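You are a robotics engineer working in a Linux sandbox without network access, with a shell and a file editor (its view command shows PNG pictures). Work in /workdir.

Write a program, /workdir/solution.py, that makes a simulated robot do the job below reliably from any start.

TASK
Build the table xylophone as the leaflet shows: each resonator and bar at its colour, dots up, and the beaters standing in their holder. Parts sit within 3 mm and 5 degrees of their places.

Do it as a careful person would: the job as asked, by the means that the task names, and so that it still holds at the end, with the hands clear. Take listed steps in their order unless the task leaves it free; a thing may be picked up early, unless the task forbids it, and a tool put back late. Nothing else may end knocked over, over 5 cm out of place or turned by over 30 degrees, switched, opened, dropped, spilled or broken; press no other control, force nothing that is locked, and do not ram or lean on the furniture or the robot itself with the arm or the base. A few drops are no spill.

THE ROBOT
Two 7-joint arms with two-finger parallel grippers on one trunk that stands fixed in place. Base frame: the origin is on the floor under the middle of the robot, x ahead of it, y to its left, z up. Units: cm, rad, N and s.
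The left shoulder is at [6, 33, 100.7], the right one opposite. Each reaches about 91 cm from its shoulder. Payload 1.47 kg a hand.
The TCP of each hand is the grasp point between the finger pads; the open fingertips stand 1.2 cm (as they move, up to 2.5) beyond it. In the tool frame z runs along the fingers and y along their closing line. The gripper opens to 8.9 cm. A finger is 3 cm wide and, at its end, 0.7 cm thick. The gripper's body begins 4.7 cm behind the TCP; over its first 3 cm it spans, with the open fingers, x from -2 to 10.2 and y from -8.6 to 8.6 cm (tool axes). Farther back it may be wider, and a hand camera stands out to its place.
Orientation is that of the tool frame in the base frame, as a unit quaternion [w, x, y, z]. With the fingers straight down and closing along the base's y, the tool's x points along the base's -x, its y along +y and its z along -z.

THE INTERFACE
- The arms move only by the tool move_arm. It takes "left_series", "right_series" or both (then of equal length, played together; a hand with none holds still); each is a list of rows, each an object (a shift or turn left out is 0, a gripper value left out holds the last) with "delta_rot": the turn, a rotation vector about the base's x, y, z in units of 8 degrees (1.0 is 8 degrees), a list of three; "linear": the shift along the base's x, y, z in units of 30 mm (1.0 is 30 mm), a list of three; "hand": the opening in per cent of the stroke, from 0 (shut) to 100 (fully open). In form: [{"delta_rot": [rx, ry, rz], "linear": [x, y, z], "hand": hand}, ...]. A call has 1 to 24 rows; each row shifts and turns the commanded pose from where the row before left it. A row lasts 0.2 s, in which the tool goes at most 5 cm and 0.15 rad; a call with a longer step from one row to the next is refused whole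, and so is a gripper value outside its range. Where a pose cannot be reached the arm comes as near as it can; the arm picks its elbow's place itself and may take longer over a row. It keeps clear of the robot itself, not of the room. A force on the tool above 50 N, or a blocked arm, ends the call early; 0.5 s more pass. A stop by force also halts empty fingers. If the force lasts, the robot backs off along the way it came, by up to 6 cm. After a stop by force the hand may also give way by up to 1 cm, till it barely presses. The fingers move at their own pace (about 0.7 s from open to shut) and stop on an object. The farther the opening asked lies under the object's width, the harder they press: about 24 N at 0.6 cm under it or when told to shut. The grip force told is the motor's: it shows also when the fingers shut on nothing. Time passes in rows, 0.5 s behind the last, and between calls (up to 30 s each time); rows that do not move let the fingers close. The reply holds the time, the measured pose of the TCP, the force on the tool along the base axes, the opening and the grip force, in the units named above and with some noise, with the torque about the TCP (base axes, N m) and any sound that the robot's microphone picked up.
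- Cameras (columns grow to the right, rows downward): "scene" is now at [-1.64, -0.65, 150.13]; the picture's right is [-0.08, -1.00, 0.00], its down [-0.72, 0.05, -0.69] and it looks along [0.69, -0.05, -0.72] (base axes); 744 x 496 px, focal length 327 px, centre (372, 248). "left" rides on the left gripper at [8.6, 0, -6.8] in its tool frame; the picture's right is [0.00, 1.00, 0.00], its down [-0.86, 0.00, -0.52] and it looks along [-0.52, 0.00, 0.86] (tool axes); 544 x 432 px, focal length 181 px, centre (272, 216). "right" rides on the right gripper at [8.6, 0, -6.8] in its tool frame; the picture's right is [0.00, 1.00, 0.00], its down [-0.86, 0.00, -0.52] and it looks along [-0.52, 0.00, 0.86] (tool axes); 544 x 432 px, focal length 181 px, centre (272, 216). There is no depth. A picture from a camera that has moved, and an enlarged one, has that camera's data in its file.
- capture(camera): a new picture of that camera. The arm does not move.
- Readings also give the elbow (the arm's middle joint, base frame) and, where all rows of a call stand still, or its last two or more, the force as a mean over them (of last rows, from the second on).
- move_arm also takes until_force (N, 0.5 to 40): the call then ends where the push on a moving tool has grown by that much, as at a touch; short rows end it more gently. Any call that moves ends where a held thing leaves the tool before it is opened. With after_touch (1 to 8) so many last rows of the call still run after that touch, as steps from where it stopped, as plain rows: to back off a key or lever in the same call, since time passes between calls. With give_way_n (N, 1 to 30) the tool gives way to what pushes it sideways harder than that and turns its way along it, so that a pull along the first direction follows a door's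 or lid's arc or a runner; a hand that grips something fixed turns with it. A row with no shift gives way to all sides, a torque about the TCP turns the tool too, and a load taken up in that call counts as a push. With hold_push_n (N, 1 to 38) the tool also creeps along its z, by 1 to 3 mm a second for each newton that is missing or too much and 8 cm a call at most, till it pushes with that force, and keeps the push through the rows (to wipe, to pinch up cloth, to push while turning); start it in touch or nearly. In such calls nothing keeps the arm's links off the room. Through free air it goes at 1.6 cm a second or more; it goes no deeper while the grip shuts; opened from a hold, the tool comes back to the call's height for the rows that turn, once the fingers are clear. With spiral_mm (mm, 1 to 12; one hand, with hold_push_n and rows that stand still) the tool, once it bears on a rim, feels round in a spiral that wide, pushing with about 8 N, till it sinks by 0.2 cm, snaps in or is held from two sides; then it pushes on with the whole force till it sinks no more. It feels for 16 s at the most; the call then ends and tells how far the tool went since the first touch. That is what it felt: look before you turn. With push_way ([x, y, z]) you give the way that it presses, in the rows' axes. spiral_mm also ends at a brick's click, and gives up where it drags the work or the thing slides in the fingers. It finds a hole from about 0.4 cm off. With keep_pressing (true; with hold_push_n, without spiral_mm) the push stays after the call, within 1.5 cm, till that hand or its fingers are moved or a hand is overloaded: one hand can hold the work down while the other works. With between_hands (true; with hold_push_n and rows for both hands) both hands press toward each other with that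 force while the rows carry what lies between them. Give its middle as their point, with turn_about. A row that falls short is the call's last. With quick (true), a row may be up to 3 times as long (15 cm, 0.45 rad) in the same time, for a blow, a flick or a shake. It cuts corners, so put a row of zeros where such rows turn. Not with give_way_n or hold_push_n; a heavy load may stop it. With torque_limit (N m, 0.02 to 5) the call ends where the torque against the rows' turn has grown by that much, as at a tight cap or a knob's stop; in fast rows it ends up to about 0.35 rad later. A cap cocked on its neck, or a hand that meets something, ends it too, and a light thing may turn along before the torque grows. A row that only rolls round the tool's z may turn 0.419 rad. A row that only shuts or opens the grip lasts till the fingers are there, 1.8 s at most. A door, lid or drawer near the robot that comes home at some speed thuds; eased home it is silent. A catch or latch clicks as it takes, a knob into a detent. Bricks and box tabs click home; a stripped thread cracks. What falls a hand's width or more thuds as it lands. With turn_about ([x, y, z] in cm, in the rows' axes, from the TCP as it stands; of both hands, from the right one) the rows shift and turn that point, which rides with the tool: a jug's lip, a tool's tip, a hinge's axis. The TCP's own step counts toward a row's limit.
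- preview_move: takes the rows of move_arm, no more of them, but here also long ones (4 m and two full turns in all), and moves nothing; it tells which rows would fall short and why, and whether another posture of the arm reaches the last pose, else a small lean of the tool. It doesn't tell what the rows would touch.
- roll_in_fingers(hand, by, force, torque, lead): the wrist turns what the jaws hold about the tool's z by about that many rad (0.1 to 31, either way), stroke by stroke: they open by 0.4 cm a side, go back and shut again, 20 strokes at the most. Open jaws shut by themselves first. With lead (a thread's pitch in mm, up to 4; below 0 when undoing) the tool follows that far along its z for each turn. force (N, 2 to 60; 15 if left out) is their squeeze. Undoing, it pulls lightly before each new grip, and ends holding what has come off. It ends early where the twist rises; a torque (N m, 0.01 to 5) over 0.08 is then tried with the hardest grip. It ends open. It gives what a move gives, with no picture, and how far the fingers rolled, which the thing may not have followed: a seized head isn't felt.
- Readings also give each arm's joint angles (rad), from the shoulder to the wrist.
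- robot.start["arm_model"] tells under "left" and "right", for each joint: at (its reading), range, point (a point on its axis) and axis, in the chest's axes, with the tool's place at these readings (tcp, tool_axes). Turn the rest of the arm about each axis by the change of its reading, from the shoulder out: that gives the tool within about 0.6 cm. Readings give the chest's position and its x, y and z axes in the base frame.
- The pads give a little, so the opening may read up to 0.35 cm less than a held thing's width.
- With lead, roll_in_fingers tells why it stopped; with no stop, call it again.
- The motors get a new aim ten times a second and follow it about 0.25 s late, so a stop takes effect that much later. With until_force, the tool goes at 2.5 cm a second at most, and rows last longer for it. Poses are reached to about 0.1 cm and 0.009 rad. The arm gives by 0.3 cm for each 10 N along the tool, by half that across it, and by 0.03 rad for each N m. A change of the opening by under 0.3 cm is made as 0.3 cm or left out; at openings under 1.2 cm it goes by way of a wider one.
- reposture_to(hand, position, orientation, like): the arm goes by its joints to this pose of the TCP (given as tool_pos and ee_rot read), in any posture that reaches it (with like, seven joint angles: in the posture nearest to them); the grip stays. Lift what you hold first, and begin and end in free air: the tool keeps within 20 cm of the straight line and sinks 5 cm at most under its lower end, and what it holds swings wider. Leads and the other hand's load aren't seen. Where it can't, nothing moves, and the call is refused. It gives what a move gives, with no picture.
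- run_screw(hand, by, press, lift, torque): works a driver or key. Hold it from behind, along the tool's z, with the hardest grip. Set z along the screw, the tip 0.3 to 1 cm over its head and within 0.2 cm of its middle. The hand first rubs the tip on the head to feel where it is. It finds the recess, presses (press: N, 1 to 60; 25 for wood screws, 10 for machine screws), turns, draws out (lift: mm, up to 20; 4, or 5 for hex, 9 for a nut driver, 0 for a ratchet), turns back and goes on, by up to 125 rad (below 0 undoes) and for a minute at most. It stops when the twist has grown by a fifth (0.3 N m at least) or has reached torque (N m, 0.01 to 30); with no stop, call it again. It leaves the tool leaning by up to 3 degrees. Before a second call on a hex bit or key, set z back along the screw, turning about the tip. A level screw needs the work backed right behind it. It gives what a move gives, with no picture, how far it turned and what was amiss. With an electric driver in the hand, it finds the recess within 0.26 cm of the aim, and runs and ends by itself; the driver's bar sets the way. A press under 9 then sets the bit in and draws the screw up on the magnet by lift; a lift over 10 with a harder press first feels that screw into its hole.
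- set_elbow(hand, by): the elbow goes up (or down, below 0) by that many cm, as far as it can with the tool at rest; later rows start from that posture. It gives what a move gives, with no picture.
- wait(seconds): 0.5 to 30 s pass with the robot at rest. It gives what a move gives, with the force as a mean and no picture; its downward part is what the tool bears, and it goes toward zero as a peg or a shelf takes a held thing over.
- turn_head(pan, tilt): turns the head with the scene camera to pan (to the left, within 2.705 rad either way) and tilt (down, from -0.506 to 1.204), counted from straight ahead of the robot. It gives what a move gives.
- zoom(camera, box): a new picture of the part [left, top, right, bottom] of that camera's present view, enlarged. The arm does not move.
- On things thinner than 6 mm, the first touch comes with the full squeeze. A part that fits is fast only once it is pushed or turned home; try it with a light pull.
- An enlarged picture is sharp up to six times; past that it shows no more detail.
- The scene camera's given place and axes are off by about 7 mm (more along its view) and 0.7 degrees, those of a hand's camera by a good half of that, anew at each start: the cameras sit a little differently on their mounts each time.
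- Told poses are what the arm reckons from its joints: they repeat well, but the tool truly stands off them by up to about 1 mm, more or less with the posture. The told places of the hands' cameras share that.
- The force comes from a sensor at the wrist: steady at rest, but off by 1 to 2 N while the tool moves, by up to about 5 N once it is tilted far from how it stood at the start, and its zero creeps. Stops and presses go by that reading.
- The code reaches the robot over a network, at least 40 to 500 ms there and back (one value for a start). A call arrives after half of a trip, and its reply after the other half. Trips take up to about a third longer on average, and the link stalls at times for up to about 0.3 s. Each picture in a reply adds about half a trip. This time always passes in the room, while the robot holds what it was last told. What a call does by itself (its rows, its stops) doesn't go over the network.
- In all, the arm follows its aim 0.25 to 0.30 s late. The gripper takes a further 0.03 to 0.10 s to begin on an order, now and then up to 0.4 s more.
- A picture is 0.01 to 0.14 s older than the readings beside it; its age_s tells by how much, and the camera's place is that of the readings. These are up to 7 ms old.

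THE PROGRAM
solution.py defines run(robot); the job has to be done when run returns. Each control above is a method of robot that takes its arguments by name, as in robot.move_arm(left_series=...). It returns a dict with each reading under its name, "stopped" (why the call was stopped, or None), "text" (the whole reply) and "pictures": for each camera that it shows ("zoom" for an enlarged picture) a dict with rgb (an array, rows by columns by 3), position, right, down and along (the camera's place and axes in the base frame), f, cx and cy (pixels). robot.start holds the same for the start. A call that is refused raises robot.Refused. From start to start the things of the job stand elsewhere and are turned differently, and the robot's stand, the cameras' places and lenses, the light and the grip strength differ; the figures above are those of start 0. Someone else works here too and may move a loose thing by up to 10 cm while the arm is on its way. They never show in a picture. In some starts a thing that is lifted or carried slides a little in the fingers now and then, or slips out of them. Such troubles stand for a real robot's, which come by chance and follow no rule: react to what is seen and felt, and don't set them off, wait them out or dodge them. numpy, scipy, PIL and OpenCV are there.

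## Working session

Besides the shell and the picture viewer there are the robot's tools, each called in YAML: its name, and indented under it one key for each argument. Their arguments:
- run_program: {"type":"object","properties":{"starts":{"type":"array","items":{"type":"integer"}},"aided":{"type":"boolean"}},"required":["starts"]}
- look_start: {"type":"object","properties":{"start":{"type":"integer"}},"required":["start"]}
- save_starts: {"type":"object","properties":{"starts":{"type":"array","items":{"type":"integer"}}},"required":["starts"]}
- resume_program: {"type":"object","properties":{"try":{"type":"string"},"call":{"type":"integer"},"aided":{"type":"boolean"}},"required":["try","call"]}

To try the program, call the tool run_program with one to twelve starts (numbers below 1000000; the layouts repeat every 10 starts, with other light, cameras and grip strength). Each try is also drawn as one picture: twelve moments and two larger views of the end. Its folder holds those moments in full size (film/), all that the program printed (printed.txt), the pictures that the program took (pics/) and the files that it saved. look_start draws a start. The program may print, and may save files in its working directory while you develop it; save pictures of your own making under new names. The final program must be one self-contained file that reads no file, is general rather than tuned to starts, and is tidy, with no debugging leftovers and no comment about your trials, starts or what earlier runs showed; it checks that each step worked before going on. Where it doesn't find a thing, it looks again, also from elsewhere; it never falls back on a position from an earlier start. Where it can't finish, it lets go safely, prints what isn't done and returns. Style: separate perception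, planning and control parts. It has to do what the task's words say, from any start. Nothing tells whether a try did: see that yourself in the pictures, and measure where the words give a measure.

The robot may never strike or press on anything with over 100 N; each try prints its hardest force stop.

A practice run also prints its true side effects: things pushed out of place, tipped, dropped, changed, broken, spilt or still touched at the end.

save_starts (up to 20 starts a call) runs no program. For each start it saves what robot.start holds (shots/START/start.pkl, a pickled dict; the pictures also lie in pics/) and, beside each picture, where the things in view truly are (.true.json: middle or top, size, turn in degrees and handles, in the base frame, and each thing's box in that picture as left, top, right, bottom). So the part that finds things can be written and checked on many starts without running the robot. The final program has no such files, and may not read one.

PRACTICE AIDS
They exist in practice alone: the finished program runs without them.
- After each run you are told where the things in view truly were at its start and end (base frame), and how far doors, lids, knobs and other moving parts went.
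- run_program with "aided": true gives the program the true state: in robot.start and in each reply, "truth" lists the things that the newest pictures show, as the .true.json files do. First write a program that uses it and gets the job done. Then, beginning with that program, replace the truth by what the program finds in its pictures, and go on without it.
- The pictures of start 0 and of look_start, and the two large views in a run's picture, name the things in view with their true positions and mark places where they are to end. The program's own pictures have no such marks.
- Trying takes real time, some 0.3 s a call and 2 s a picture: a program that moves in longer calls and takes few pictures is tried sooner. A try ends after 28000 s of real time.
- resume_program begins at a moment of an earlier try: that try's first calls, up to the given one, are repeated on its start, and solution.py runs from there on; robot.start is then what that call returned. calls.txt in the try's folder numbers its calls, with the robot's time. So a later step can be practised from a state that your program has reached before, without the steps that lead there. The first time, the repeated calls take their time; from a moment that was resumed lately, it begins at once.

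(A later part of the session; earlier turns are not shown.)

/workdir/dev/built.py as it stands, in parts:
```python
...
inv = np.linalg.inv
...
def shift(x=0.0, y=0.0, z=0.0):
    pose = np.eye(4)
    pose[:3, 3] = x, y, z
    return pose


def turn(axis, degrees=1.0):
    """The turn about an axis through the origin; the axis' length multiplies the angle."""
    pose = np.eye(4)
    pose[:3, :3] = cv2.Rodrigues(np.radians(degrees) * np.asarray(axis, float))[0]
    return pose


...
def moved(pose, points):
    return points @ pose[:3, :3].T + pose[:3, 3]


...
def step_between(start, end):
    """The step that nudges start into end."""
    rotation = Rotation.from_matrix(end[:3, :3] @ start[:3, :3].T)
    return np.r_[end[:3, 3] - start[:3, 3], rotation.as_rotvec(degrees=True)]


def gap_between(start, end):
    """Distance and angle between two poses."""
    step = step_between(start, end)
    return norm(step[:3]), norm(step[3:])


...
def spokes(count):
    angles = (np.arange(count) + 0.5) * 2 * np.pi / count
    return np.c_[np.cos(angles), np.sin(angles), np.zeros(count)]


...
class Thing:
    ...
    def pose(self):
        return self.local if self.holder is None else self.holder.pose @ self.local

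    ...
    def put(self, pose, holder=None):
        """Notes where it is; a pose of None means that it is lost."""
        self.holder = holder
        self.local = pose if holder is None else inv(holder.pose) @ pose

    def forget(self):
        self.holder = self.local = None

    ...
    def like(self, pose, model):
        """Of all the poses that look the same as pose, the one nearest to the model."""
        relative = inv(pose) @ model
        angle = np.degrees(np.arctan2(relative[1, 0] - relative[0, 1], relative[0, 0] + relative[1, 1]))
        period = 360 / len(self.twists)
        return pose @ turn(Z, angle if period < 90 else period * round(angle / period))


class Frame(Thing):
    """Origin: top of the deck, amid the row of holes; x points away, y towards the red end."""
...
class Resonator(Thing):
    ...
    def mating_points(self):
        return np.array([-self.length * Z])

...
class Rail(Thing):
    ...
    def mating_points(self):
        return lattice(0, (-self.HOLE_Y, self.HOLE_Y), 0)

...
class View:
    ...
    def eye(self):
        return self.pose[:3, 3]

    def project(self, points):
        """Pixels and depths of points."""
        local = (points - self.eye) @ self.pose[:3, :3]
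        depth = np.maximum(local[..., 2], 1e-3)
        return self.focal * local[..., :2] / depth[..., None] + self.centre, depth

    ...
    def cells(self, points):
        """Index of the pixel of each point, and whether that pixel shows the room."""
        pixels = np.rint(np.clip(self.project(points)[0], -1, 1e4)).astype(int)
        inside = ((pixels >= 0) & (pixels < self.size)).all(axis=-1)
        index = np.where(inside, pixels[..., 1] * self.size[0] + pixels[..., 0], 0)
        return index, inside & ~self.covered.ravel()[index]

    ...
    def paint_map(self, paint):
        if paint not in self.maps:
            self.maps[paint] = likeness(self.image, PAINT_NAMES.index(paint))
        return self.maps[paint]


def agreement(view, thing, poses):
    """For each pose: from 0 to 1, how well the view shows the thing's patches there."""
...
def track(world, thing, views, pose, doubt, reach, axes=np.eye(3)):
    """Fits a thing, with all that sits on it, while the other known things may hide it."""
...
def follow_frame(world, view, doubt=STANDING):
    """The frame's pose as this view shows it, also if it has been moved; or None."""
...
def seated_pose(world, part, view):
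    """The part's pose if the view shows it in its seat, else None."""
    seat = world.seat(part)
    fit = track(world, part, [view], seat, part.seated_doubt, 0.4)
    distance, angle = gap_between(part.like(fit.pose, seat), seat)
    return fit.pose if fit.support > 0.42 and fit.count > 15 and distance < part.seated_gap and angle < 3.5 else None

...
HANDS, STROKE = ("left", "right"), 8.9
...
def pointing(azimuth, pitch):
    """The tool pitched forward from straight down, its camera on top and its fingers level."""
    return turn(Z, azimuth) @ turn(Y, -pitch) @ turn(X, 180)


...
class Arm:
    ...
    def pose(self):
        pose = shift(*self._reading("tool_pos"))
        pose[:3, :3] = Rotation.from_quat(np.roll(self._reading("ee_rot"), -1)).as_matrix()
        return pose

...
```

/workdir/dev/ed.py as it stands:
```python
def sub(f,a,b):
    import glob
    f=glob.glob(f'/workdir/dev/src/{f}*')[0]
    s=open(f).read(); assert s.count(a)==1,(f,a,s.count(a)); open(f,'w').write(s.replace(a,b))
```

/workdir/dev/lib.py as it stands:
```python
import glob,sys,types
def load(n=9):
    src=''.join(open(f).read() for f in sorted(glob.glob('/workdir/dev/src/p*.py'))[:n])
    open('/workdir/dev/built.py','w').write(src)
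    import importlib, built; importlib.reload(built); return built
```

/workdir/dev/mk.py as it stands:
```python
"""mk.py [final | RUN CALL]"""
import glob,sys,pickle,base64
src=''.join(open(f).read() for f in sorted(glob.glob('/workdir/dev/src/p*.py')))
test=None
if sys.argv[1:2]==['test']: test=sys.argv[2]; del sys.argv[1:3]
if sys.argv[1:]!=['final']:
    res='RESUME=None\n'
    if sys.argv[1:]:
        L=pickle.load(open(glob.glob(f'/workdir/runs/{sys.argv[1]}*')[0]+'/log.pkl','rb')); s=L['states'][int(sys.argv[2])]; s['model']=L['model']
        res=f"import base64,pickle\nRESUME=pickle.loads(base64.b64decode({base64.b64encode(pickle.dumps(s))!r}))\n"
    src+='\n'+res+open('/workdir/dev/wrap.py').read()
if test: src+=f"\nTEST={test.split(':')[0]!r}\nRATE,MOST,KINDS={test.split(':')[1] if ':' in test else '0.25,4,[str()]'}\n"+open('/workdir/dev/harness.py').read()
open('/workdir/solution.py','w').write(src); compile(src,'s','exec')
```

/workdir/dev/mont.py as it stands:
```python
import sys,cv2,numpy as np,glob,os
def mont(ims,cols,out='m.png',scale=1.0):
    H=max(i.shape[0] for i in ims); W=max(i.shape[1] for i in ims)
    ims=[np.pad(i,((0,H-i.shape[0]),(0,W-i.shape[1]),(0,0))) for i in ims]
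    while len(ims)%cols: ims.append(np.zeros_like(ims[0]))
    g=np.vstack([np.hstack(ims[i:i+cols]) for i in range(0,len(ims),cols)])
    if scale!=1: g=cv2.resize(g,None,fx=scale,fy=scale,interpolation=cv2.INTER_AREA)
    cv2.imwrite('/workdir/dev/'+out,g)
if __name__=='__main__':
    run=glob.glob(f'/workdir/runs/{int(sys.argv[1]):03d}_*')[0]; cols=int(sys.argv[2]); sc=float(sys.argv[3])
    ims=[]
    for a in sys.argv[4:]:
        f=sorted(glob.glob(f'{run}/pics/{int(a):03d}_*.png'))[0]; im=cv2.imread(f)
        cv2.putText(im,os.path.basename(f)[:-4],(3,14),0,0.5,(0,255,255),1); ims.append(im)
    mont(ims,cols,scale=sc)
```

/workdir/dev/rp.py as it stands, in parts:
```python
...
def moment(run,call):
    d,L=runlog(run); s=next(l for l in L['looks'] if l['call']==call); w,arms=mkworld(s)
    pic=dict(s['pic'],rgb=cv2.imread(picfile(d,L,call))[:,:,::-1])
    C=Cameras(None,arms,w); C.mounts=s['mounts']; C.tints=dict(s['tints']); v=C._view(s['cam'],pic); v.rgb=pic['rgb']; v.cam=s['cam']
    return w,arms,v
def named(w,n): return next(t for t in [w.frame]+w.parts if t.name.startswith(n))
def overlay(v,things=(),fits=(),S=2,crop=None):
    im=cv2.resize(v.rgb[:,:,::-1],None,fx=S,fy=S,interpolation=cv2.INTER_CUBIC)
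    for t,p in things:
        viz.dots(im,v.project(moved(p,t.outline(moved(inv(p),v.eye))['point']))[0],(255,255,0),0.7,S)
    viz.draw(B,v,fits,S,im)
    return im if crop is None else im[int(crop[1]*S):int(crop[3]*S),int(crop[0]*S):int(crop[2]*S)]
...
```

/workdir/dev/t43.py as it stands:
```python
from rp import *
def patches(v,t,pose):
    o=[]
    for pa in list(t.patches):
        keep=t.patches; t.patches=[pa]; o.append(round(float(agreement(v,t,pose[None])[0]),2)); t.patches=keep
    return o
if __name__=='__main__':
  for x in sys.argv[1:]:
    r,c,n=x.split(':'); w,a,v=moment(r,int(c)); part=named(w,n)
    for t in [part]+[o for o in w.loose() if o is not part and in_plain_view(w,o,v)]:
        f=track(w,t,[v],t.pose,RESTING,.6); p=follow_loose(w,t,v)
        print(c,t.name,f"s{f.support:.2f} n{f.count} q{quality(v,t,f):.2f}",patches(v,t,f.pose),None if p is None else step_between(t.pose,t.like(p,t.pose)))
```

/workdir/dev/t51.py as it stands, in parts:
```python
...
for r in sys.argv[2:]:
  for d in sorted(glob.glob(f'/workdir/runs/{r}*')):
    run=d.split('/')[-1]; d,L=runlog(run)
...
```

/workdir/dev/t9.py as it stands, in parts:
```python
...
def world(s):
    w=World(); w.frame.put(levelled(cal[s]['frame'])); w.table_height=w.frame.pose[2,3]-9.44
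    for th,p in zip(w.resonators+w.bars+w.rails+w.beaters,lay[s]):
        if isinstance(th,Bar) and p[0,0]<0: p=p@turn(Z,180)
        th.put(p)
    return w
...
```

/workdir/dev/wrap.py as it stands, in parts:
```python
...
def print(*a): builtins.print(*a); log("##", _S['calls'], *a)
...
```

```bash
cd /workdir/dev; python3 sm.py 030; grep -nE '^(==|##|--)' ../runs/030_start72/out.txt | tail -8; tail -70 ../runs/030_start72/out.txt | cut -c1-200; ls ../runs/030_start72/film
```

```text
--- 030_start70
155:purpleR> x1 | 241:bt1<S | 262:bt2>S | 346:orangeB>S x1 | 468:bt1> REF | 497:bt2> 527 The xylophone is built.
--- 030_start71
198:rail1< x1 slid[ 0.03 -0.11 -0.23 -0.1 0.49 -0.06] | 251:bt1<S | 271:bt2>S | 397:blueB< SLIP@408 z79.14 | 515:bt2> 546 The xylophone is built.
--- 030_start72
245:bt1<S | 265:bt2>S | 305:orangeB> slid[ 0. 0.07 -0.4 0.03 0.36 -0.07] | 363:tealB> slid[ 0.05 0.04 -0.29 0.01 0.07 -0.12] | 471:bt2> 526 Stopped: no way was found for the beater 2.
--- 030_start73
139:blueR< x1 | 252:bt1<S | 272:bt2>S | 376:tealB> REF | 395:blueB< slid[ 0.01 -0.01 -0.22 0. 0.43 -0.03] | 434:pinkB> x1 | 464:bt1> slid[-0.04 -0.26 -0. 0.24 0.54 -0. ] | 490:bt2> slid[-0.02 -0.22 0.03 -0.23 0.46 0. ] 520 The xylophone is built.
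--- 030_start74
241:bt1<S | 262:bt2>S | 343:orangeB>S x1 | 491:bt2> 522 The xylophone is built.
--- 030_start75
153:purpleR> x1 | 200:rail1> x1 | 248:bt1>S | 267:bt2<S | 307:orangeB> slid[-0.01 -0.02 -0.41 0. 0.38 -0.16] | 389:blueB< REF | 450:bt1> slid[-0.01 0.21 -0.02 0.01 -0.07 -0. ] | 476:bt2< x2 525 The xylophone is built.
--- 030_start76
91:greenR< SLIP@103 z94.22 | 140:tealR> x1 | 188:purpleR> SLIP@199 z81.86 | 241:purpleR>S x1 slid[ 0.1 -0.04 -0.22 -0.09 0.35 -0. ] | 258:purpleR> x1 | 327:bt1<S | 347:bt2>S | 458:tealB> SLIP@468 z79.16 | 596:bt2> slid[-0.01 0.29 -0.02 0.34 -0.03 0. ] 627 The xylophone is built.
--- 030_start77
241:bt1>S slid[-0.01 0.2 -0. -0.32 0.17 0. ] | 260:bt2<S | 451:bt1> slid[ 0.01 0.23 -0. 0.04 -0.22 -0. ] | 476:bt2< x1 515 The xylophone is built.
--- 030_start78
246:bt1>S | 265:bt2<S | 308:orangeB> REF | 454:bt1> slid[-0.02 0.23 -0.08 -0.25 -0.03 -0. ] | 480:bt2< 514 The xylophone is built.
--- 030_start79
248:bt1<S | 269:bt2>S | 372:tealB> slid[ 0.03 0.06 -0.11 0.02 2.31 -0.01] | 393:blueB< x1 slid[ 0.09 0.05 -0.43 -0.01 0.84 -0.2 ] | 458:bt1> x1 slid[-0.05 -0.22 0.02 -0.14 1.01 0. ] | 493:bt2> 524 The xylophone is built.
536:== 382 cpu33 blue bar left c0.5/0.0  pick [75.53 32.46 77.1 ] az3.6 p55.9 r-0.0 o4.5 place [76.54 -3.18 88.63] az-4.1 p56.1 r0.2
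565:== 403 cpu34 purple bar left c0.7/0.0  pick [72.49 46.86 77.  ] az25.6 p55.9 r-0.0 o4.5 place [76.21 -7.25 88.73] az-4.1 p56.0 r0.5
591:== 421 cpu35 pink bar right c0.5/0.0  pick [ 71.47 -33.49  77.1 ] az-2.9 p55.9 r-0.0 o4.5 place [ 75.92 -11.44  88.82] az-4.3 p55.8 r0.6
626:== 446 cpu36 beater 1 right c1.0/0.0  pick [57.37 29.42 77.02] az61.0 p42.0 r-0.5 o3.2 place [ 78.18 -18.49  87.36] az11.1 p45.9 r-0.1
662:== 471 cpu37 beater 2 right c1.1/0.0  pick [59.65  5.4  77.01] az60.1 p41.9 r-0.2 o3.2 place [ 70.92 -18.52  87.67] az11.4 p45.2 r0.0
733:-- 519 exam beater 2 [ 99.97 -24.69  75.13] z[ 0.97 -0.24  0.04] -> [ 73.29 -18.2   94.08] z[-0.04 -0.41  0.91] LEAN 12s
741:## 526 Stopped: no way was found for the beater 2.
742:## 526 Not in place: beater 2
 481 t854 move r n2 [59.67  5.41 76.92] az60.2 p42.0 r-0.3 w3.16 F[0.4, -0.9, 0.3]   
 482 t855 move r n1 [59.66  5.39 76.97] az59.8 p41.6 r0.0 w0.75 F[0.1, -0.9, 0.1]   
 483 t856 move r n3 [59.62  5.34 78.93] az59.8 p41.6 r0.0 w0.75 F[0.2, -1.0, 0.3]   
 484 t862 move r n24 [ 68.12 -12.93 101.45] az14.3 p35.4 r19.5 w0.75 F[0.2, -0.9, -0.1]   
 485 t865 move r n10 [ 70.82 -18.58  93.77] az11.6 p45.7 r-0.1 w0.75 F[0.6, -0.9, -0.1]   
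 486 look right
       follow_held beater 2 [ 0.05 -0.17  0.    0.09 -0.06 -0.  ] s0.97 n34
       follow_frame frame [-0.   -0.09  0.27 -0.27  0.63 -0.35] s0.79 n371
 487 t867 move r n5 [ 70.61 -24.61  93.02] az11.8 p45.6 r-0.2 w0.75 F[0.3, -1.4, 0.0]   
 488 look right
       follow_held beater 2 [ 0.04 -0.1   0.03  0.28 -0.33  0.  ] s0.97 n64
       follow_frame frame [ 0.13  0.14  0.16 -0.11  0.01  0.09] s0.69 n307
 489 look right
       follow_held beater 2 [ 0.04 -0.11  0.03  0.38 -0.28 -0.  ] s0.96 n105
 490 t870 move r n6 [ 71.07 -18.51  92.55] az11.7 p46.1 r-0.4 w0.75 F[0.6, -1.2, -0.3]   
 491 t871 move r n2 [ 71.07 -18.42  92.55] az11.7 p46.1 r-0.4 w0.75 F[0.5, -1.4, -0.1]   
 492 t876 move r n24 [ 71.13 -18.47  87.78] az11.7 p46.1 r-0.4 w0.75 F[0.8, -0.9, -0.2] G  
 493 t878 move r n4 [ 71.11 -18.38  87.15] az11.7 p46.1 r-0.4 w0.75 F[0.5, -1.2, 0.0] G  
 494 look right
       follow_held beater 2 [ 0.03 -0.13  0.   -0.51 -0.06 -0.  ] s0.93 n14
 495 t879 move r n1 [ 71.11 -18.39  87.16] az11.7 p46.1 r-0.4 w3.16 F[0.4, -1.1, 0.1]   
 496 t881 move r n5 [ 71.08 -18.39  92.13] az11.8 p46.1 r-0.3 w3.16 F[0.3, -0.9, -0.4]   
 497 look right
       follow_frame frame [-0.33 -0.09  0.25 -0.14  0.54 -0.18] s0.71 n333
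       seated_pose beater 2 [ 0.64 -0.01 -0.13  0.12  0.33 -0.  ] s0.96 n66
 498 t884 move r n11 [ 59.87 -18.41 105.96] az11.9 p46.5 r-0.4 w3.16 F[0.4, -1.2, -0.2]   
 499 t889 repo r n0 [ 38.03 -55.98 107.99] az-0.1 p45.1 r-0.0 w3.16 F[0.6, -1.0, -0.1]   
 501 look scene
 502 look scene
       follow_frame frame [ 0.59  0.38 -0.26 -0.24 -0.13  0.23] s0.70 n1294
       seated_pose red bar [ 0.16 -0.    0.02 -0.   -0.06 -0.26] s0.83 n160
       seated_pose orange bar [ 0.07 -0.04  0.02 -0.02 -0.12  0.23] s0.88 n181
       seated_pose yellow bar [ 0.1  -0.    0.02 -0.02 -0.02 -0.44] s0.93 n186
       seated_pose green bar [ 0.01  0.01  0.01 -0.02 -0.01  0.18] s0.91 n170
       seated_pose teal bar [ 0.07 -0.07  0.01 -0.03  0.01  0.12] s0.94 n176
       seated_pose blue bar [-0.07 -0.05  0.01 -0.05 -0.05  0.25] s0.94 n167
       seated_pose purple bar [-0.07 -0.09  0.01  0.06 -0.08  0.46] s0.89 n150
       seated_pose pink bar [-0.03 -0.14  0.    0.02 -0.    0.09] s0.90 n149
       seated_pose beater 1 [-0.04 -0.34 -0.14  0.26 -0.07  0.  ] s0.97 n58
       seated_pose beater 2 [-0.13 -0.31 -0.04  3.37 -0.95  0.01] s0.22 n5
 503 t894 repo r n0 [ 59.99 -17.67 106.05] az0.1 p49.9 r0.0 w3.16 F[0.7, -1.1, 0.0]   
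 504 t896 move r n4 [ 65.64 -17.65  98.99] az-0.1 p50.1 r0.1 w8.84 F[0.5, -1.1, 0.1]   
 505 look right
       follow_frame frame [-0.41  0.16  0.08 -0.17 -0.12  0.02] s0.72 n906
       seated_pose beater 2 [-0.01 -0.47  0.07  4.97 -0.84  0.01] s0.72 n29
 506 t898 move r n7 [ 59.97 -17.65 106.01] az0.0 p50.2 r0.0 w8.84 F[0.4, -1.0, 0.0]   
 507 t902 repo r n0 [ 38.02 -56.02 108.  ] az-0.1 p44.9 r-0.0 w8.87 F[0.4, -1.4, -0.2]   
 509 look scene
 510 look scene
 511 look scene
 512 look scene
       follow_frame frame [ 0.4  -0.17 -0.25 -0.25 -0.16 -0.04] s0.72 n1330
 513 t908 repo r n0 [ 59.99 -10.68 106.01] az-39.8 p50.0 r-0.2 w8.84 F[0.5, -0.7, -0.2]   
 514 t910 move r n5 [ 71.23 -10.91 100.  ] az-40.1 p50.0 r0.1 w8.84 F[0.7, -1.1, -0.5]   
 515 look right
 516 look right
 517 t914 move r n13 [ 71.24 -34.   100.12] az40.3 p50.1 r-0.1 w8.84 F[0.8, -1.0, 0.1]   
 518 look right
 519 look right
-- 519 exam beater 2 [ 99.97 -24.69  75.13] z[ 0.97 -0.24  0.04] -> [ 73.29 -18.2   94.08] z[-0.04 -0.41  0.91] LEAN 12s
 520 t947 move r n9 [ 60.   -34.08 106.05] az40.1 p50.0 r-0.1 w8.84 F[0.8, -0.8, 0.3]   
 521 t951 repo r n0 [ 38.   -55.96 108.01] az0.1 p44.9 r-0.1 w8.87 F[0.6, -1.2, -0.1]   
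 523 look scene
 524 look scene
 525 look scene
 526 look scene
       follow_frame frame [ 0.   -0.   -0.26 -0.25 -0.15 -0.  ] s0.72 n1328
## 526 Stopped: no way was found for the beater 2.
## 526 Not in place: beater 2
cpu 185 calls 526
00_0s.png
01_31s.png
02_85s.png
03_127s.png
04_179s.png
05_248s.png
06_385s.png
07_534s.png
08_659s.png
09_773s.png
10_903s.png
11_954s.png
```

View /workdir/runs/030_start72/film.png

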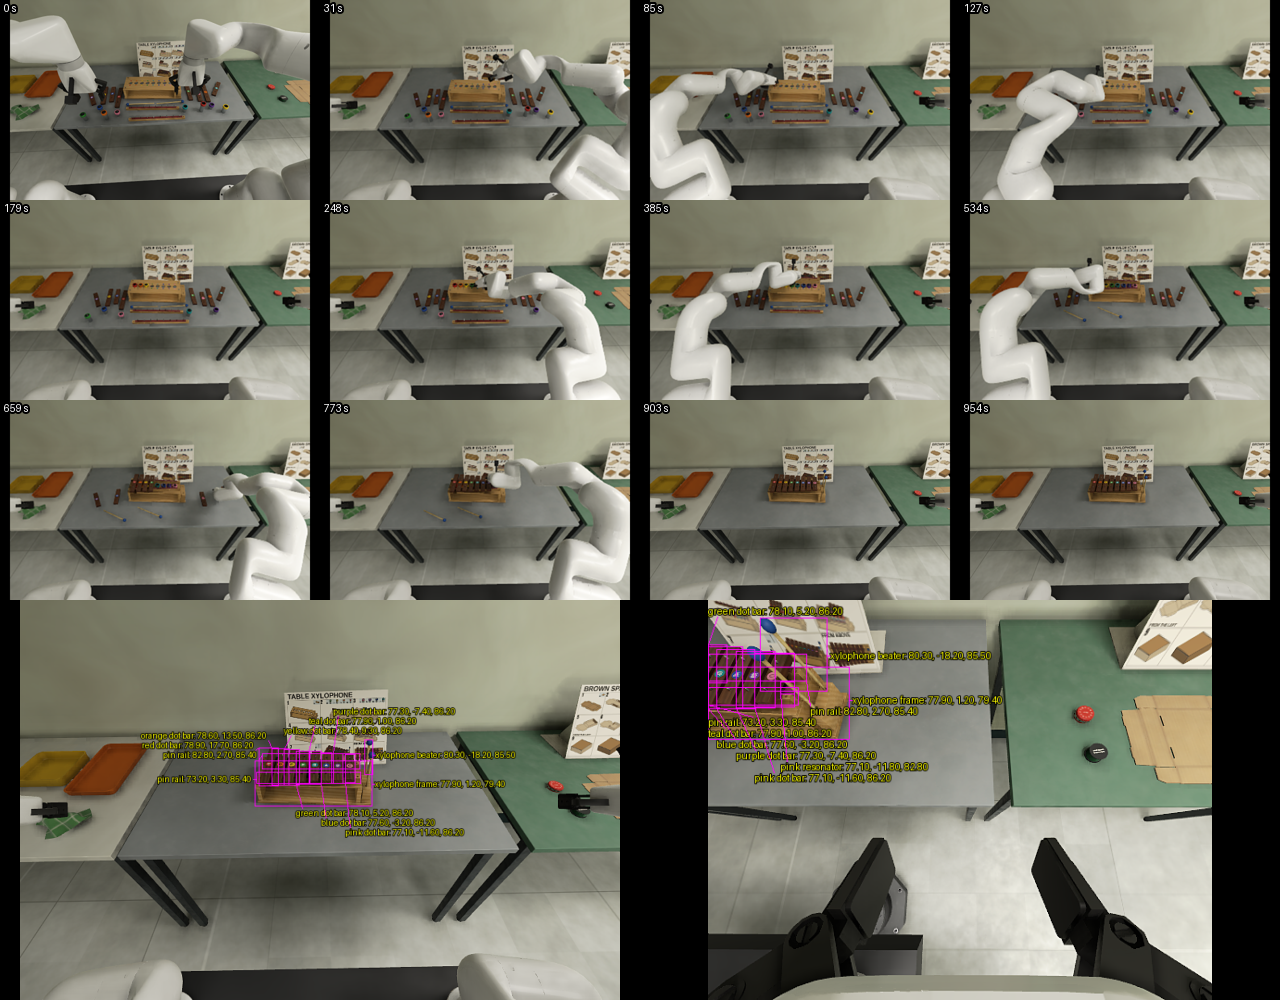

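```bash
cd /workdir/dev; cat rp.py; cat t50.py; ls ../runs/030_start72/pics | tail -30
```

```text
import lib; B=lib.load(); from built import *
import pickle,glob,sys,time,viz
from mont import mont
np.set_printoptions(precision=2,suppress=True,linewidth=200)
class FA:
    def __init__(s,read,hand):
        s.hand=hand; s.pose=shift(*read[hand+'_tool_pos']); s.pose[:3,:3]=Rotation.from_quat(np.roll(read[hand+'_ee_rot'],-1)).as_matrix(); s.width=read[hand+'_width']
_c={}
def runlog(run):
    d=glob.glob(f'/workdir/runs/{run}*')[0]
    if d not in _c: _c[d]=pickle.load(open(d+'/log.pkl','rb'))
    return d,_c[d]
def mkworld(s):
    w=World(); arms={h:FA(s['read'],h) for h in HANDS}; w.table_height=s['h']
    for t,(l,h) in zip([w.frame]+w.parts,s['things']): t.local=l; t.holder=None if h is None else w.frame if h=='frame' else arms[h]
    w.seated.update({w.parts[i]:x for i,x in s['seated'].items()}); return w,arms
def picfile(d,L,call):
    f=sorted(glob.glob(f'{d}/pics/*.png'),key=lambda p:int(p.split('/')[-1].split('_')[0]))
    i=[l['call'] for l in L['looks']].index(call); p=f[i-len(L['looks'])]
    import json; j=json.load(open(p[:-3]+'json')); assert np.allclose(j['position'],L['looks'][i]['pic']['position'],atol=.02),(len(f),len(L['looks']))
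    return p
def moment(run,call):
    d,L=runlog(run); s=next(l for l in L['looks'] if l['call']==call); w,arms=mkworld(s)
    pic=dict(s['pic'],rgb=cv2.imread(picfile(d,L,call))[:,:,::-1])
    C=Cameras(None,arms,w); C.mounts=s['mounts']; C.tints=dict(s['tints']); v=C._view(s['cam'],pic); v.rgb=pic['rgb']; v.cam=s['cam']
    return w,arms,v
def named(w,n): return next(t for t in [w.frame]+w.parts if t.name.startswith(n))
def overlay(v,things=(),fits=(),S=2,crop=None):
    im=cv2.resize(v.rgb[:,:,::-1],None,fx=S,fy=S,interpolation=cv2.INTER_CUBIC)
    for t,p in things:
        viz.dots(im,v.project(moved(p,t.outline(moved(inv(p),v.eye))['point']))[0],(255,255,0),0.7,S)
    viz.draw(B,v,fits,S,im)
    return im if crop is None else im[int(crop[1]*S):int(crop[3]*S),int(crop[0]*S):int(crop[2]*S)]
if __name__=='__main__':
    # rp.py RUN COLS SCALE crop|- calls...
    crop=None if sys.argv[4]=='-' else list(map(int,sys.argv[4].split(','))); ims=[]
    for c in sys.argv[5:]:
        w,a,v=moment(sys.argv[1],int(c)); im=overlay(v,[(t,t.pose) for t in w.parts if t.local is not None and t.holder in a.values()],S=float(sys.argv[3]),crop=crop).copy()
        cv2.putText(im,c,(3,14),0,0.5,(0,255,255),1); ims.append(im)
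    mont(ims,int(sys.argv[2]))
from rp import *
from t43 import patches
ims=[]
for a in sys.argv[1:]:
    run,c,n=a.split(':'); w,arms,v=moment(run,int(c)); t=named(w,n)
    f=track(w,t,[v],t.pose,RESTING,.6); p=follow_loose(w,t,v)
    print(a,'z',t.pose[:3,2],f"s{f.support:.2f} n{f.count} cover{f.cover:.2f} q{quality(v,t,f):.2f}",patches(v,t,f.pose),None if p is None else step_between(t.pose,t.like(p,t.pose)), in_plain_view(w,t,v))
    ims.append(overlay(v,[(t,t.pose)],S=1.3))
mont(ims,2)
553_scene.json
553_scene.png
554_zoom.json
554_zoom.png
557_right.json
557_right.png
561_scene.json
561_scene.png
562_zoom.json
562_zoom.png
563_zoom.json
563_zoom.png
564_zoom.json
564_zoom.png
567_right.json
567_right.png
568_zoom.json
568_zoom.png
570_right.json
570_right.png
571_zoom.json
571_zoom.png
576_scene.json
576_scene.png
577_zoom.json
577_zoom.png
578_zoom.json
578_zoom.png
579_zoom.json
579_zoom.png
```

```bash
cd /workdir/dev; export OMP_NUM_THREADS=1; cat > t55.py <<'E'
from rp import *
r=sys.argv[1]; ims=[]
for c in map(int,sys.argv[3:]):
    w,a,v=moment(r,c); t=named(w,sys.argv[2])
    try: w.frame.put(follow_frame(w,v))
    except Exception as e: print(e)
    seat=w.seat(t); t.forget()
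    f=track(w,t,[v],seat,t.seated_doubt,0.4)
    print(c,step_between(seat,t.like(f.pose,seat)),f"s{f.support:.2f} n{f.count}", 'tip', moved(f.pose,t.mating_points())-moved(seat,t.mating_points()))
    p=v.project(moved(seat,np.array([[0,0,-7.]])))[0][0]; h=int(16*v.focal/v.project(seat[:3,3])[1]); S=220/h
    im=overlay(v,[(t,seat)],[f],S=S); im=cv2.copyMakeBorder(im,300,300,300,300,0); x,y=(p*S+300).astype(int)
    ims.append(im[y-280:y+260,x-200:x+200].copy())
mont(ims,3)
E
python3 t55.py 030_start72 "beater 2" 497 502 505 515 516 518
```

```text
497 [ 0.64 -0.01 -0.13  0.12  0.33 -0.  ] s0.96 n66 tip [[ 0.53  0.03 -0.12]]
502 [-0.13 -0.31 -0.04  3.37 -0.95  0.01] s0.22 n5 tip [[ 0.18  0.81 -0.  ]]
505 [-0.01 -0.47  0.07  4.97 -0.84  0.01] s0.72 n29 tip [[0.27 1.18 0.14]]
515 [ 0.06 -0.75 -0.74 -3.4  -1.21  0.01] s1.00 n78 tip [[ 0.46 -1.88 -0.69]]
516 [ 0.03 -0.55 -0.45 -4.13 -1.03  0.  ] s0.94 n73 tip [[ 0.38 -1.92 -0.4 ]]
518 [ 0.01 -0.66 -0.09 -0.18 -0.02  0.  ] s1.00 n38 tip [[ 0.01 -0.72 -0.09]]
```

View /workdir/dev/m.png

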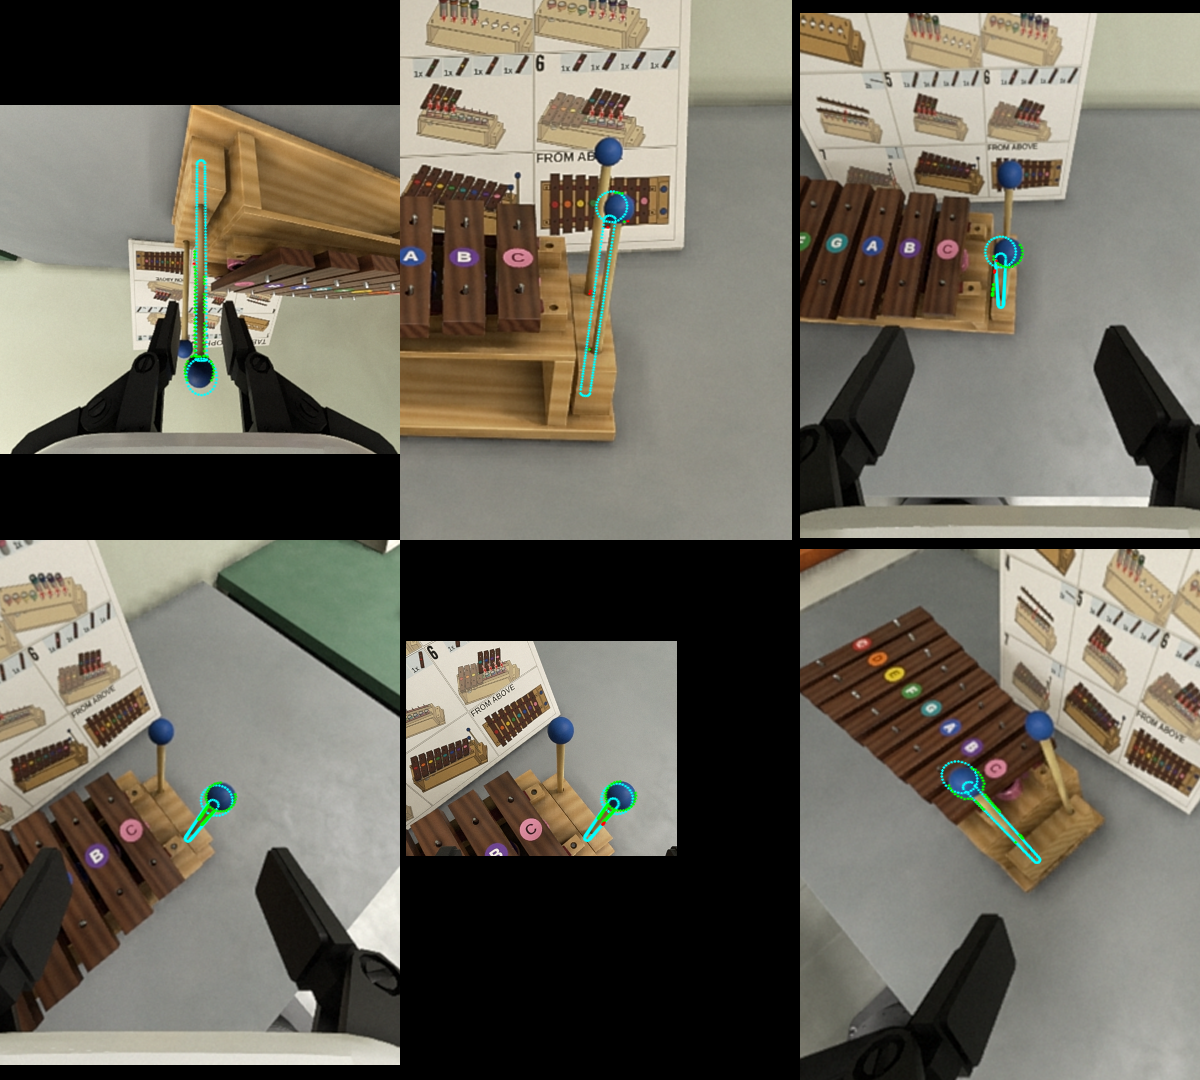

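```bash
cd /workdir/dev; export OMP_NUM_THREADS=1; cat lib.py | head -30; cat > t56.py <<'E'
# beater seat checks, old vs new, on logged looks
from rp import *
import re
def old(w,t,v):
    seat=w.seat(t); f=track(w,t,[v],seat,(0.5,0.5,0.5,2,2,1),0.4); d,a=gap_between(t.like(f.pose,seat),seat); return f.support,f.count,d,a
piv=(2.5-19.05)*Z
plays=[np.eye(4)]+[shift(*piv)@turn(ax,2.2)@shift(*-piv) for ax in spokes(6)]
def new(w,t,v):
    seat=w.seat(t); fs=[track(w,t,[v],seat@p,(0.3,0.3,0.3,0.5,0.5,1),0.4) for p in plays]; f=max(fs,key=lambda f:f.support*f.count)
    d,a=gap_between(t.like(f.pose,seat),seat); return f.support,f.count,d,a,step_between(seat,f.pose)[2]
R=[]
for d in sorted(sum([glob.glob(f'/workdir/runs/{r}*') for r in sys.argv[1:]],[])):
    r=d.split('/')[-1]; c=None
    for l in open(d+'/out.txt'):
        m=re.match(r' *(\d+) look (\w+)',l)
        if m: c=int(m[1]); cam=m[2]
        m=re.match(r' +seated_pose (beater \d)',l)
        if m:
            w,a,v=moment(r,c); t=named(w,m[1]); p=follow_frame(w,v)
            if p is None: continue
            w.frame.put(p); R.append((r,c,cam,m[1],old(w,t,v),new(w,t,v)))
pickle.dump(R,open(f't56_{sys.argv[1]}.pkl','wb'))
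E
(python3 t56.py 028 &  python3 t56.py 029 030; wait); python3 - <<'E'
import pickle,numpy as np
np.set_printoptions(precision=2,suppress=True,linewidth=200)
R=pickle.load(open('t56_028.pkl','rb'))+pickle.load(open('t56_029.pkl','rb'))
for sc in (0,1):
    S=[r for r in R if (r[2]=='scene')==sc]; print('scene' if sc else 'hand',len(S))
    for k in (4,5):
        A=np.array([r[k] for r in S]); print(np.percentile(A,[0,5,50,95,100],axis=0))
for r in R:
    if r[4][0]<.6 or r[4][1]<25 or r[4][3]>3 or r[5][0]<.7 or r[5][1]<25 or r[5][3]>3: print(r[:4],np.array(r[4]),np.array(r[5]))
E
```

```text
import glob,sys,types
def load(n=9):
    src=''.join(open(f).read() for f in sorted(glob.glob('/workdir/dev/src/p*.py'))[:n])
    open('/workdir/dev/built.py','w').write(src)
    import importlib, built; importlib.reload(built); return built
hand 61
[[  0.17   4.     0.17   0.11]
 [  0.58  29.     0.23   0.22]
 [  0.93  69.     0.53   0.75]
 [  0.97  98.     1.16   2.09]
 [  0.99 102.     1.33   5.04]]
[[  0.72  24.     0.16   0.03  -0.31]
 [  0.86  44.     0.29   0.11  -0.27]
 [  0.94  71.     0.58   1.79  -0.16]
 [  0.98 100.     1.17   2.36   0.05]
 [  0.99 102.     1.24   2.96   0.19]]
scene 56
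[[ 0.11  2.    0.12  0.  ]
 [ 0.83 57.75  0.17  0.07]
 [ 0.99 72.5   0.33  0.33]
 [ 1.   91.    0.62  1.57]
 [ 1.   93.    0.94  3.5 ]]
[[ 0.93 58.    0.16  0.01 -0.43]
 [ 0.94 59.    0.19  0.07 -0.31]
 [ 0.99 78.5   0.45  1.62 -0.09]
 [ 1.   92.25  0.85  2.34  0.25]
 [ 1.   93.    0.95  2.41  0.38]]
('029_start63', 581, 'right', 'beater 2') [0.17 4.   0.32 2.09] [ 0.96 44.    0.99  2.96 -0.16]
('029_start64', 478, 'right', 'beater 1') [ 0.49 21.    0.44  0.22] [ 0.97 76.    1.04  2.69 -0.23]
('030_start72', 502, 'scene', 'beater 2') [0.22 5.   0.34 3.5 ] [ 0.95 62.    0.64  1.59 -0.23]
('030_start72', 505, 'right', 'beater 2') [ 0.72 29.    0.47  5.04] [ 0.96 24.    0.54  2.2  -0.13]
('030_start74', 517, 'right', 'beater 2') [ 0.48 16.    0.23  1.03] [ 0.92 44.    0.77  2.44  0.02]
('030_start78', 509, 'scene', 'beater 2') [0.11 2.   0.14 0.  ] [ 0.97 78.    0.95  2.41  0.04]
('030_start78', 512, 'right', 'beater 2') [ 0.58 34.    0.19  2.57] [ 0.92 35.    1.22  2.11 -0.03]
```

```bash
cd /workdir/dev; export OMP_NUM_THREADS=1; PYTHONPATH=. python3 - <<'E'
from ed import sub
sub('p2','''    held_doubt     how far off it may be in the fingers, and seated_doubt in its seat
''','''    plays          the ways in which it can lean in its seat
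    held_doubt     how far off it may be in the fingers, and seated_doubt in its seat
''')
sub('p2','''    seated_doubt, seated_gap, hold, least_cover = (0.3, 0.3, 0.05, 0.2, 0.2, 2.0), 0.28, 0.8, 0.2
''','''    seated_doubt, seated_gap, hold, least_cover = (0.3, 0.3, 0.05, 0.2, 0.2, 2.0), 0.28, 0.8, 0.2
    plays = [np.eye(4)]
''')
sub('p2','''(0.5, 0.5, 0.5, 2.0, 2.0, 1.0), 1.8, 2.5''','''(0.3, 0.3, 0.3, 0.5, 0.5, 1.0), 1.2, 2.5''')
sub('p2','''        self.twists, self.entry, self.drop = np.arange(0, 360, 7.5), Frame.HOLDER_DEPTH, 1.5
''','''        self.twists, self.entry, self.drop = np.arange(0, 360, 7.5), Frame.HOLDER_DEPTH, 1.5
        pivot = shift(z=self.entry / 2 - self.LENGTH)
        self.plays = [np.eye(4)] + [pivot @ turn(axis, 2.2) @ inv(pivot) for axis in spokes(6)]
''')
sub('p3','''    seat = world.seat(part)
    fit = track(world, part, [view], seat, part.seated_doubt, 0.4)
    distance''','''    seats = [world.seat(part) @ play for play in part.plays]
    fits = [track(world, part, [view], seat, part.seated_doubt, 0.4) for seat in seats]
    fit, seat = max(zip(fits, seats), key=lambda option: option[0].support * option[0].count)
    distance''')
sub('p4','''    x, y, _ = world.seat(part)[:3, 3]
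    return HANDS[int(y < 0)], shift(x - 8, y, world.table_height + 25) @ pointing(0, 50)''','''    x, y, _ = world.seat(part)[:3, 3]
    back = 14 if isinstance(part, Beater) else 8
    return HANDS[int(y < 0)], shift(x - back, y, world.table_height + 25) @ pointing(0, 50)''')
E
cat > t57.py <<'E'
# beater seat checks with the built code: positives and negatives
from rp import *
import re
def rate(w,t,v):
    seats=[w.seat(t)@p for p in t.plays]; fs=[track(w,t,[v],s,t.seated_doubt,.4) for s in seats]
    f,s=max(zip(fs,seats),key=lambda o:o[0].support*o[0].count); return (f.support,f.count,*gap_between(t.like(f.pose,s),s),seated_pose(w,t,v) is not None)
P=[];N=[]
for d in sorted(sum([glob.glob(f'/workdir/runs/{r}*') for r in sys.argv[1:]],[])):
    r=d.split('/')[-1]; c=None; cur=None
    for l in open(d+'/out.txt'):
        m=re.match(r' *(\d+) look (\w+)',l)
        if m: c=int(m[1]); cam=m[2]
        m=re.match(r' +seated_pose (beater \d|pink bar)',l)
        if m:
            w,a,v=moment(r,c); p=follow_frame(w,v)
            if p is None: continue
            w.frame.put(p)
            if m[1]!='pink bar': P.append((r,c,rate(w,named(w,m[1]),v)))
            for t in w.beaters:
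                if t.name!=m[1] and t not in w.seated and t.local is not None:
                    if m[1]!='pink bar': w.seated[named(w,m[1])]=1; named(w,m[1]).put(w.seat(named(w,m[1])))
                    N.append((r,c,rate(w,t,v))); break
for S in (P,N):
    A=np.array([s[2] for s in S],float); print(len(S),A[:,4].sum()); print(np.percentile(A,[0,5,50,95,100],axis=0))
print([s for s in N if s[2][4]],[s for s in P if not s[2][4]])
E
(python3 t57.py 028 >o1.txt &  python3 t57.py 029 030 > o2.txt; wait); cat o1.txt o2.txt
```

```text
40 40.0
[[  0.87  37.     0.19   0.01   1.  ]
 [  0.92  45.95   0.19   0.03   1.  ]
 [  0.97  74.5    0.43   0.5    1.  ]
 [  1.    94.35   0.65   1.57   1.  ]
 [  1.   102.     0.81   2.14   1.  ]]
20 2.0
[[ 0.14  3.    0.02  0.01  0.  ]
 [ 0.15  3.95  0.03  0.01  0.  ]
 [ 0.34  6.    0.11  0.05  0.  ]
 [ 1.   16.2   0.28  0.41  1.  ]
 [ 1.   20.    0.28  0.43  1.  ]]
[('028_start58', 493, (np.float64(0.47619047619047616), 20, np.float64(0.20700929372482513), np.float64(0.43256056340064364), True)), ('028_start59', 674, (np.float64(0.42105263157894735), 16, np.float64(0.2810554248969485), np.float64(0.41348758993272616), True))] []
77 77.0
[[  0.72  24.     0.11   0.     1.  ]
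 [  0.88  44.8    0.16   0.04   1.  ]
 [  0.96  73.     0.39   0.36   1.  ]
 [  1.    93.8    0.62   1.54   1.  ]
 [  1.   101.     0.72   2.02   1.  ]]
38 3.0
[[ 0.14  4.    0.03  0.01  0.  ]
 [ 0.14  4.    0.03  0.02  0.  ]
 [ 0.36  6.    0.17  0.09  0.  ]
 [ 0.9  17.3   0.3   0.35  1.  ]
 [ 1.   21.    0.33  0.4   1.  ]]
[('029_start68', 534, (np.float64(1.0), 19, np.float64(0.3019080256544711), np.float64(0.3957881059535203), True)), ('030_start75', 476, (np.float64(0.4857142857142857), 17, np.float64(0.1733846492664702), np.float64(0.12710239084456204), True)), ('030_start78', 480, (np.float64(0.5384615384615384), 21, np.float64(0.22127672989570632), np.float64(0.07607779553947958), True))] []
```

```bash
cd /workdir/dev; export OMP_NUM_THREADS=1; python3 - <<'E'
s=open('t57.py').read()
s=s.replace("seated_pose(w,t,v) is not None)","seated_pose(w,t,v) is not None,f.cover,agreement(v,t,f.pose[None])[0],v.paint_map('blue').ravel()[v.cells(f.pose[None,:3,3])[0]][0],v.cells(f.pose[None,:3,3])[1][0])")
open('t57.py','w').write(s)
E
(python3 t57.py 028 >o1.txt &  python3 t57.py 029 030 > o2.txt; wait); cat o1.txt o2.txt | sed 's/np.float[0-9]*//g' | cut -c1-900
```

```text
40 40.0
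[[  0.87  37.     0.19   0.01   1.     0.32   0.61   1.     1.  ]
 [  0.92  45.95   0.19   0.03   1.     0.42   0.62   1.     1.  ]
 [  0.97  74.5    0.43   0.5    1.     0.7    0.79   1.     1.  ]
 [  1.    94.35   0.65   1.57   1.     0.89   0.89   1.     1.  ]
 [  1.   102.     0.81   2.14   1.     0.92   0.9    1.     1.  ]]
20 2.0
[[ 0.14  3.    0.02  0.01  0.    0.04  0.2   0.    0.  ]
 [ 0.15  3.95  0.03  0.01  0.    0.04  0.21  0.    0.  ]
 [ 0.34  6.    0.11  0.05  0.    0.06  0.3   0.    1.  ]
 [ 1.   16.2   0.28  0.41  1.    0.18  0.61  0.    1.  ]
 [ 1.   20.    0.28  0.43  1.    0.22  0.61  0.    1.  ]]
[('028_start58', 493, ((0.47619047619047616), 20, (0.20700929372482513), (0.43256056340064364), True, (0.21505376344086022), (0.459938611006439), (0.0), np.True_)), ('028_start59', 674, ((0.42105263157894735), 16, (0.2810554248969485), (0.41348758993272616), True, (0.1797752808988764), (0.3815056137684984), (0.0), np.True_))] []
77 77.0
[[  0.72  24.     0.11   0.     1.     0.24   0.48   0.91   1.  ]
 [  0.88  44.8    0.16   0.04   1.     0.42   0.59   1.     1.  ]
 [  0.96  73.     0.39   0.36   1.     0.71   0.79   1.     1.  ]
 [  1.    93.8    0.62   1.54   1.     0.88   0.89   1.     1.  ]
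 [  1.   101.     0.72   2.02   1.     0.91   0.91   1.     1.  ]]
38 3.0
[[ 0.14  4.    0.03  0.01  0.    0.04  0.2   0.    0.  ]
 [ 0.14  4.    0.03  0.02  0.    0.04  0.21  0.    0.  ]
 [ 0.36  6.    0.17  0.09  0.    0.06  0.23  0.    1.  ]
 [ 0.9  17.3   0.3   0.35  1.    0.18  0.58  0.    1.  ]
 [ 1.   21.    0.33  0.4   1.    0.23  0.63  0.    1.  ]]
[('029_start68', 534, ((1.0), 19, (0.3019080256544711), (0.3957881059535203), True, (0.2261904761904762), (0.5329715042529853), (0.0), np.False_)), ('030_start75', 476, ((0.4857142857142857), 17, (0.1733846492664702), (0.12710239084456204), True, (0.1650485436893204), (0.22764261392514368), (0.0), np.True_)), ('030_start78', 480, ((0.5384615384615384), 21, (0.22127672989570632), (0.07607779553947958), True, (0.1891891891891892), (0.21485073049274978), (0.0), np.True_))] []
```

```bash
cd /workdir/dev; export OMP_NUM_THREADS=1; PYTHONPATH=. python3 - <<'E'
from ed import sub
sub('p3','''def seated_pose(world, part, view):''','''def shows_key(view, thing, pose):
    point, paint = thing.keys[0]
    (index,), (shown,) = view.cells(moved(pose, point[None]))
    return shown and view.paint_map(paint).ravel()[index] > 0.5


def seated_pose(world, part, view):''')
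sub('p3','''    """The part's pose if the view shows it in its seat, else None."""''','''    """The part's pose if the view shows it in its seat, else None. A beater must show its ball, not just wood."""''')
sub('p3','''    return fit.pose if fit.support > 0.42 and fit.count > 15 and distance < part.seated_gap and angle < 3.5 else None''','''    seen = fit.support > 0.42 and fit.count > 15 and (not isinstance(part, Beater) or shows_key(view, part, fit.pose))
    return fit.pose if seen and distance < part.seated_gap and angle < 3.5 else None''')
E
(python3 t57.py 028 >o1.txt &  python3 t57.py 029 030 > o2.txt; wait); cat o1.txt o2.txt | grep -v '^ *\[ *\[\|^ \[' | cut -c1-300;  awk 'length>120' src/p*; sed -n '/^== 188/,/^== 258/p' ../runs/030_start76/out.txt | grep -E '^(==|##|--)' | cut -c1-220; tail -22 ../runs/030_start78/out.txt | cut -c1-150
```

```text
40 40.0
20 0.0
[] []
77 77.0
38 0.0
[] []
== 188 cpu20 purple resonator right c0.5/0.0  pick [ 64.28 -45.04  79.91] az-2.3 p50.0 r-0.0 o5.0 place [78.35 -9.7  86.79] az31.7 p49.8 r0.1
## 199 Trying again: the right arm didn't get through: stopped in row 3 (right hand): the held thing left the tool; the commanded pose is now the measured one.
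-- 213 exam purple resonator [ 65.49 -50.59  75.93] z[-0.11 -0.99  0.12] -> [ 65.83 -50.72  75.92] z[-0.1  -0.99  0.12]  1s
-- 221 exam teal bar [ 76.43 -50.02  75.48] z[ 0. -0.  1.] -> [ 76.76 -50.13  75.48] z[ 0. -0.  1.]  1s
== 221 cpu23 pink resonator right c0.2/0.0  pick [59.68 25.57 79.62] az40.0 p50.0 r-0.0 o5.0 place [ 78.23 -13.82  86.68] az21.7 p49.9 r-0.1
== 241 cpu24 purple resonator right c2.0/0.9 STAGE pick [ 65.76 -48.37  77.39] az-39.0 p12.0 r6.6 o5.8 place [ 60.38 -30.    77.53] az180.0 p6.7 r6.7
== 258 cpu25 purple resonator right c1.2/0.2  pick [ 56.99 -29.37  77.21] az-0.7 p25.3 r0.2 o5.0 place [ 78.21 -10.02  86.7 ] az41.6 p58.0 r-0.1
 508 look scene
 509 look scene
       follow_frame frame [ 0.14 -0.07  0.07 -0.16  0.04  1.05] s0.75 n1485
       seated_pose red bar [0.12 0.03 0.   0.01 0.01 0.03] s0.92 n204
       seated_pose orange bar [ 0.    0.03  0.01  0.01 -0.05 -0.1 ] s0.97 n197
       seated_pose yellow bar [-0.   -0.03  0.01 -0.04 -0.07  0.47] s0.95 n187
       seated_pose green bar [ 0.08  0.01  0.01  0.01  0.01 -0.08] s0.87 n172
       seated_pose teal bar [-0.09  0.    0.01  0.09 -0.06 -0.15] s0.91 n155
       seated_pose blue bar [-0.01 -0.02  0.    0.01 -0.02 -0.16] s0.91 n150
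       seated_pose purple bar [-0.05 -0.02 -0.    0.03  0.04 -0.16] s0.92 n170
       seated_pose pink bar [-0.09 -0.04 -0.01  0.    0.04  0.04] s0.93 n166
       seated_pose beater 1 [-0.02 -0.27 -0.14  0.22 -0.03 -0.  ] s1.00 n93
       seated_pose beater 2 [-0.04 -0.14 -0.01  0.    0.   -0.  ] s0.11 n2
 510 t842 repo r n0 [ 59.97 -20.26 106.06] az0.1 p49.9 r0.0 w3.2 F[0.2, -0.4, 0.3]   
 511 t843 move r n4 [ 66.81 -20.29  98.98] az0.1 p50.1 r0.0 w8.85 F[0.2, -0.7, 0.0]   
 512 look right
       follow_frame frame [-0.09  0.14  0.21 -0.06  0.18  0.03] s0.81 n1128
       seated_pose beater 2 [-0.02  0.19  0.01  2.55  0.29 -0.01] s0.58 n34
 513 t846 move r n8 [ 60.04 -20.31 106.03] az0.0 p50.2 r0.0 w8.85 F[0.5, -0.1, -0.1]   
 514 t849 repo r n0 [ 37.95 -56.01 107.99] az0.1 p45.1 r0.1 w8.85 F[0.2, -0.7, 0.1]   
## 514 The xylophone is built.
cpu 34 calls 514
```

```bash
cd /workdir/dev; grep -l Traceback ../runs/*/printed.txt; cp -r src src_v9; python3 mk.py final; python3 -m pyflakes ../solution.py 2>&1 | head; wc ../solution.py; tail -15 ../solution.py; grep -nE "open\(|pickle|truth|import " ../solution.py
```

```text
python3.13: No module named pyflakes
  2158  12738 107157 ../solution.py
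            self.inspect()
            if len(world.seated) == len(world.parts):
                return


def run(robot):
    builder = Builder(robot)
    try:
        builder.build()
    except (Stuck, Setback) as reason:
        print(f"Stopped: {reason}.")
    with suppress(Setback):
        builder.park(*HANDS)
    missing = [part.name for part in builder.world.parts if part not in builder.world.seated]
    print("Not in place: " + ", ".join(missing) if missing else "The xylophone is built.")
6:from collections import namedtuple
7:from contextlib import suppress
8:from functools import lru_cache
9:from itertools import product
11:import cv2
12:import numpy as np
13:from scipy.optimize import least_squares
14:from scipy.spatial.transform import Rotation
```

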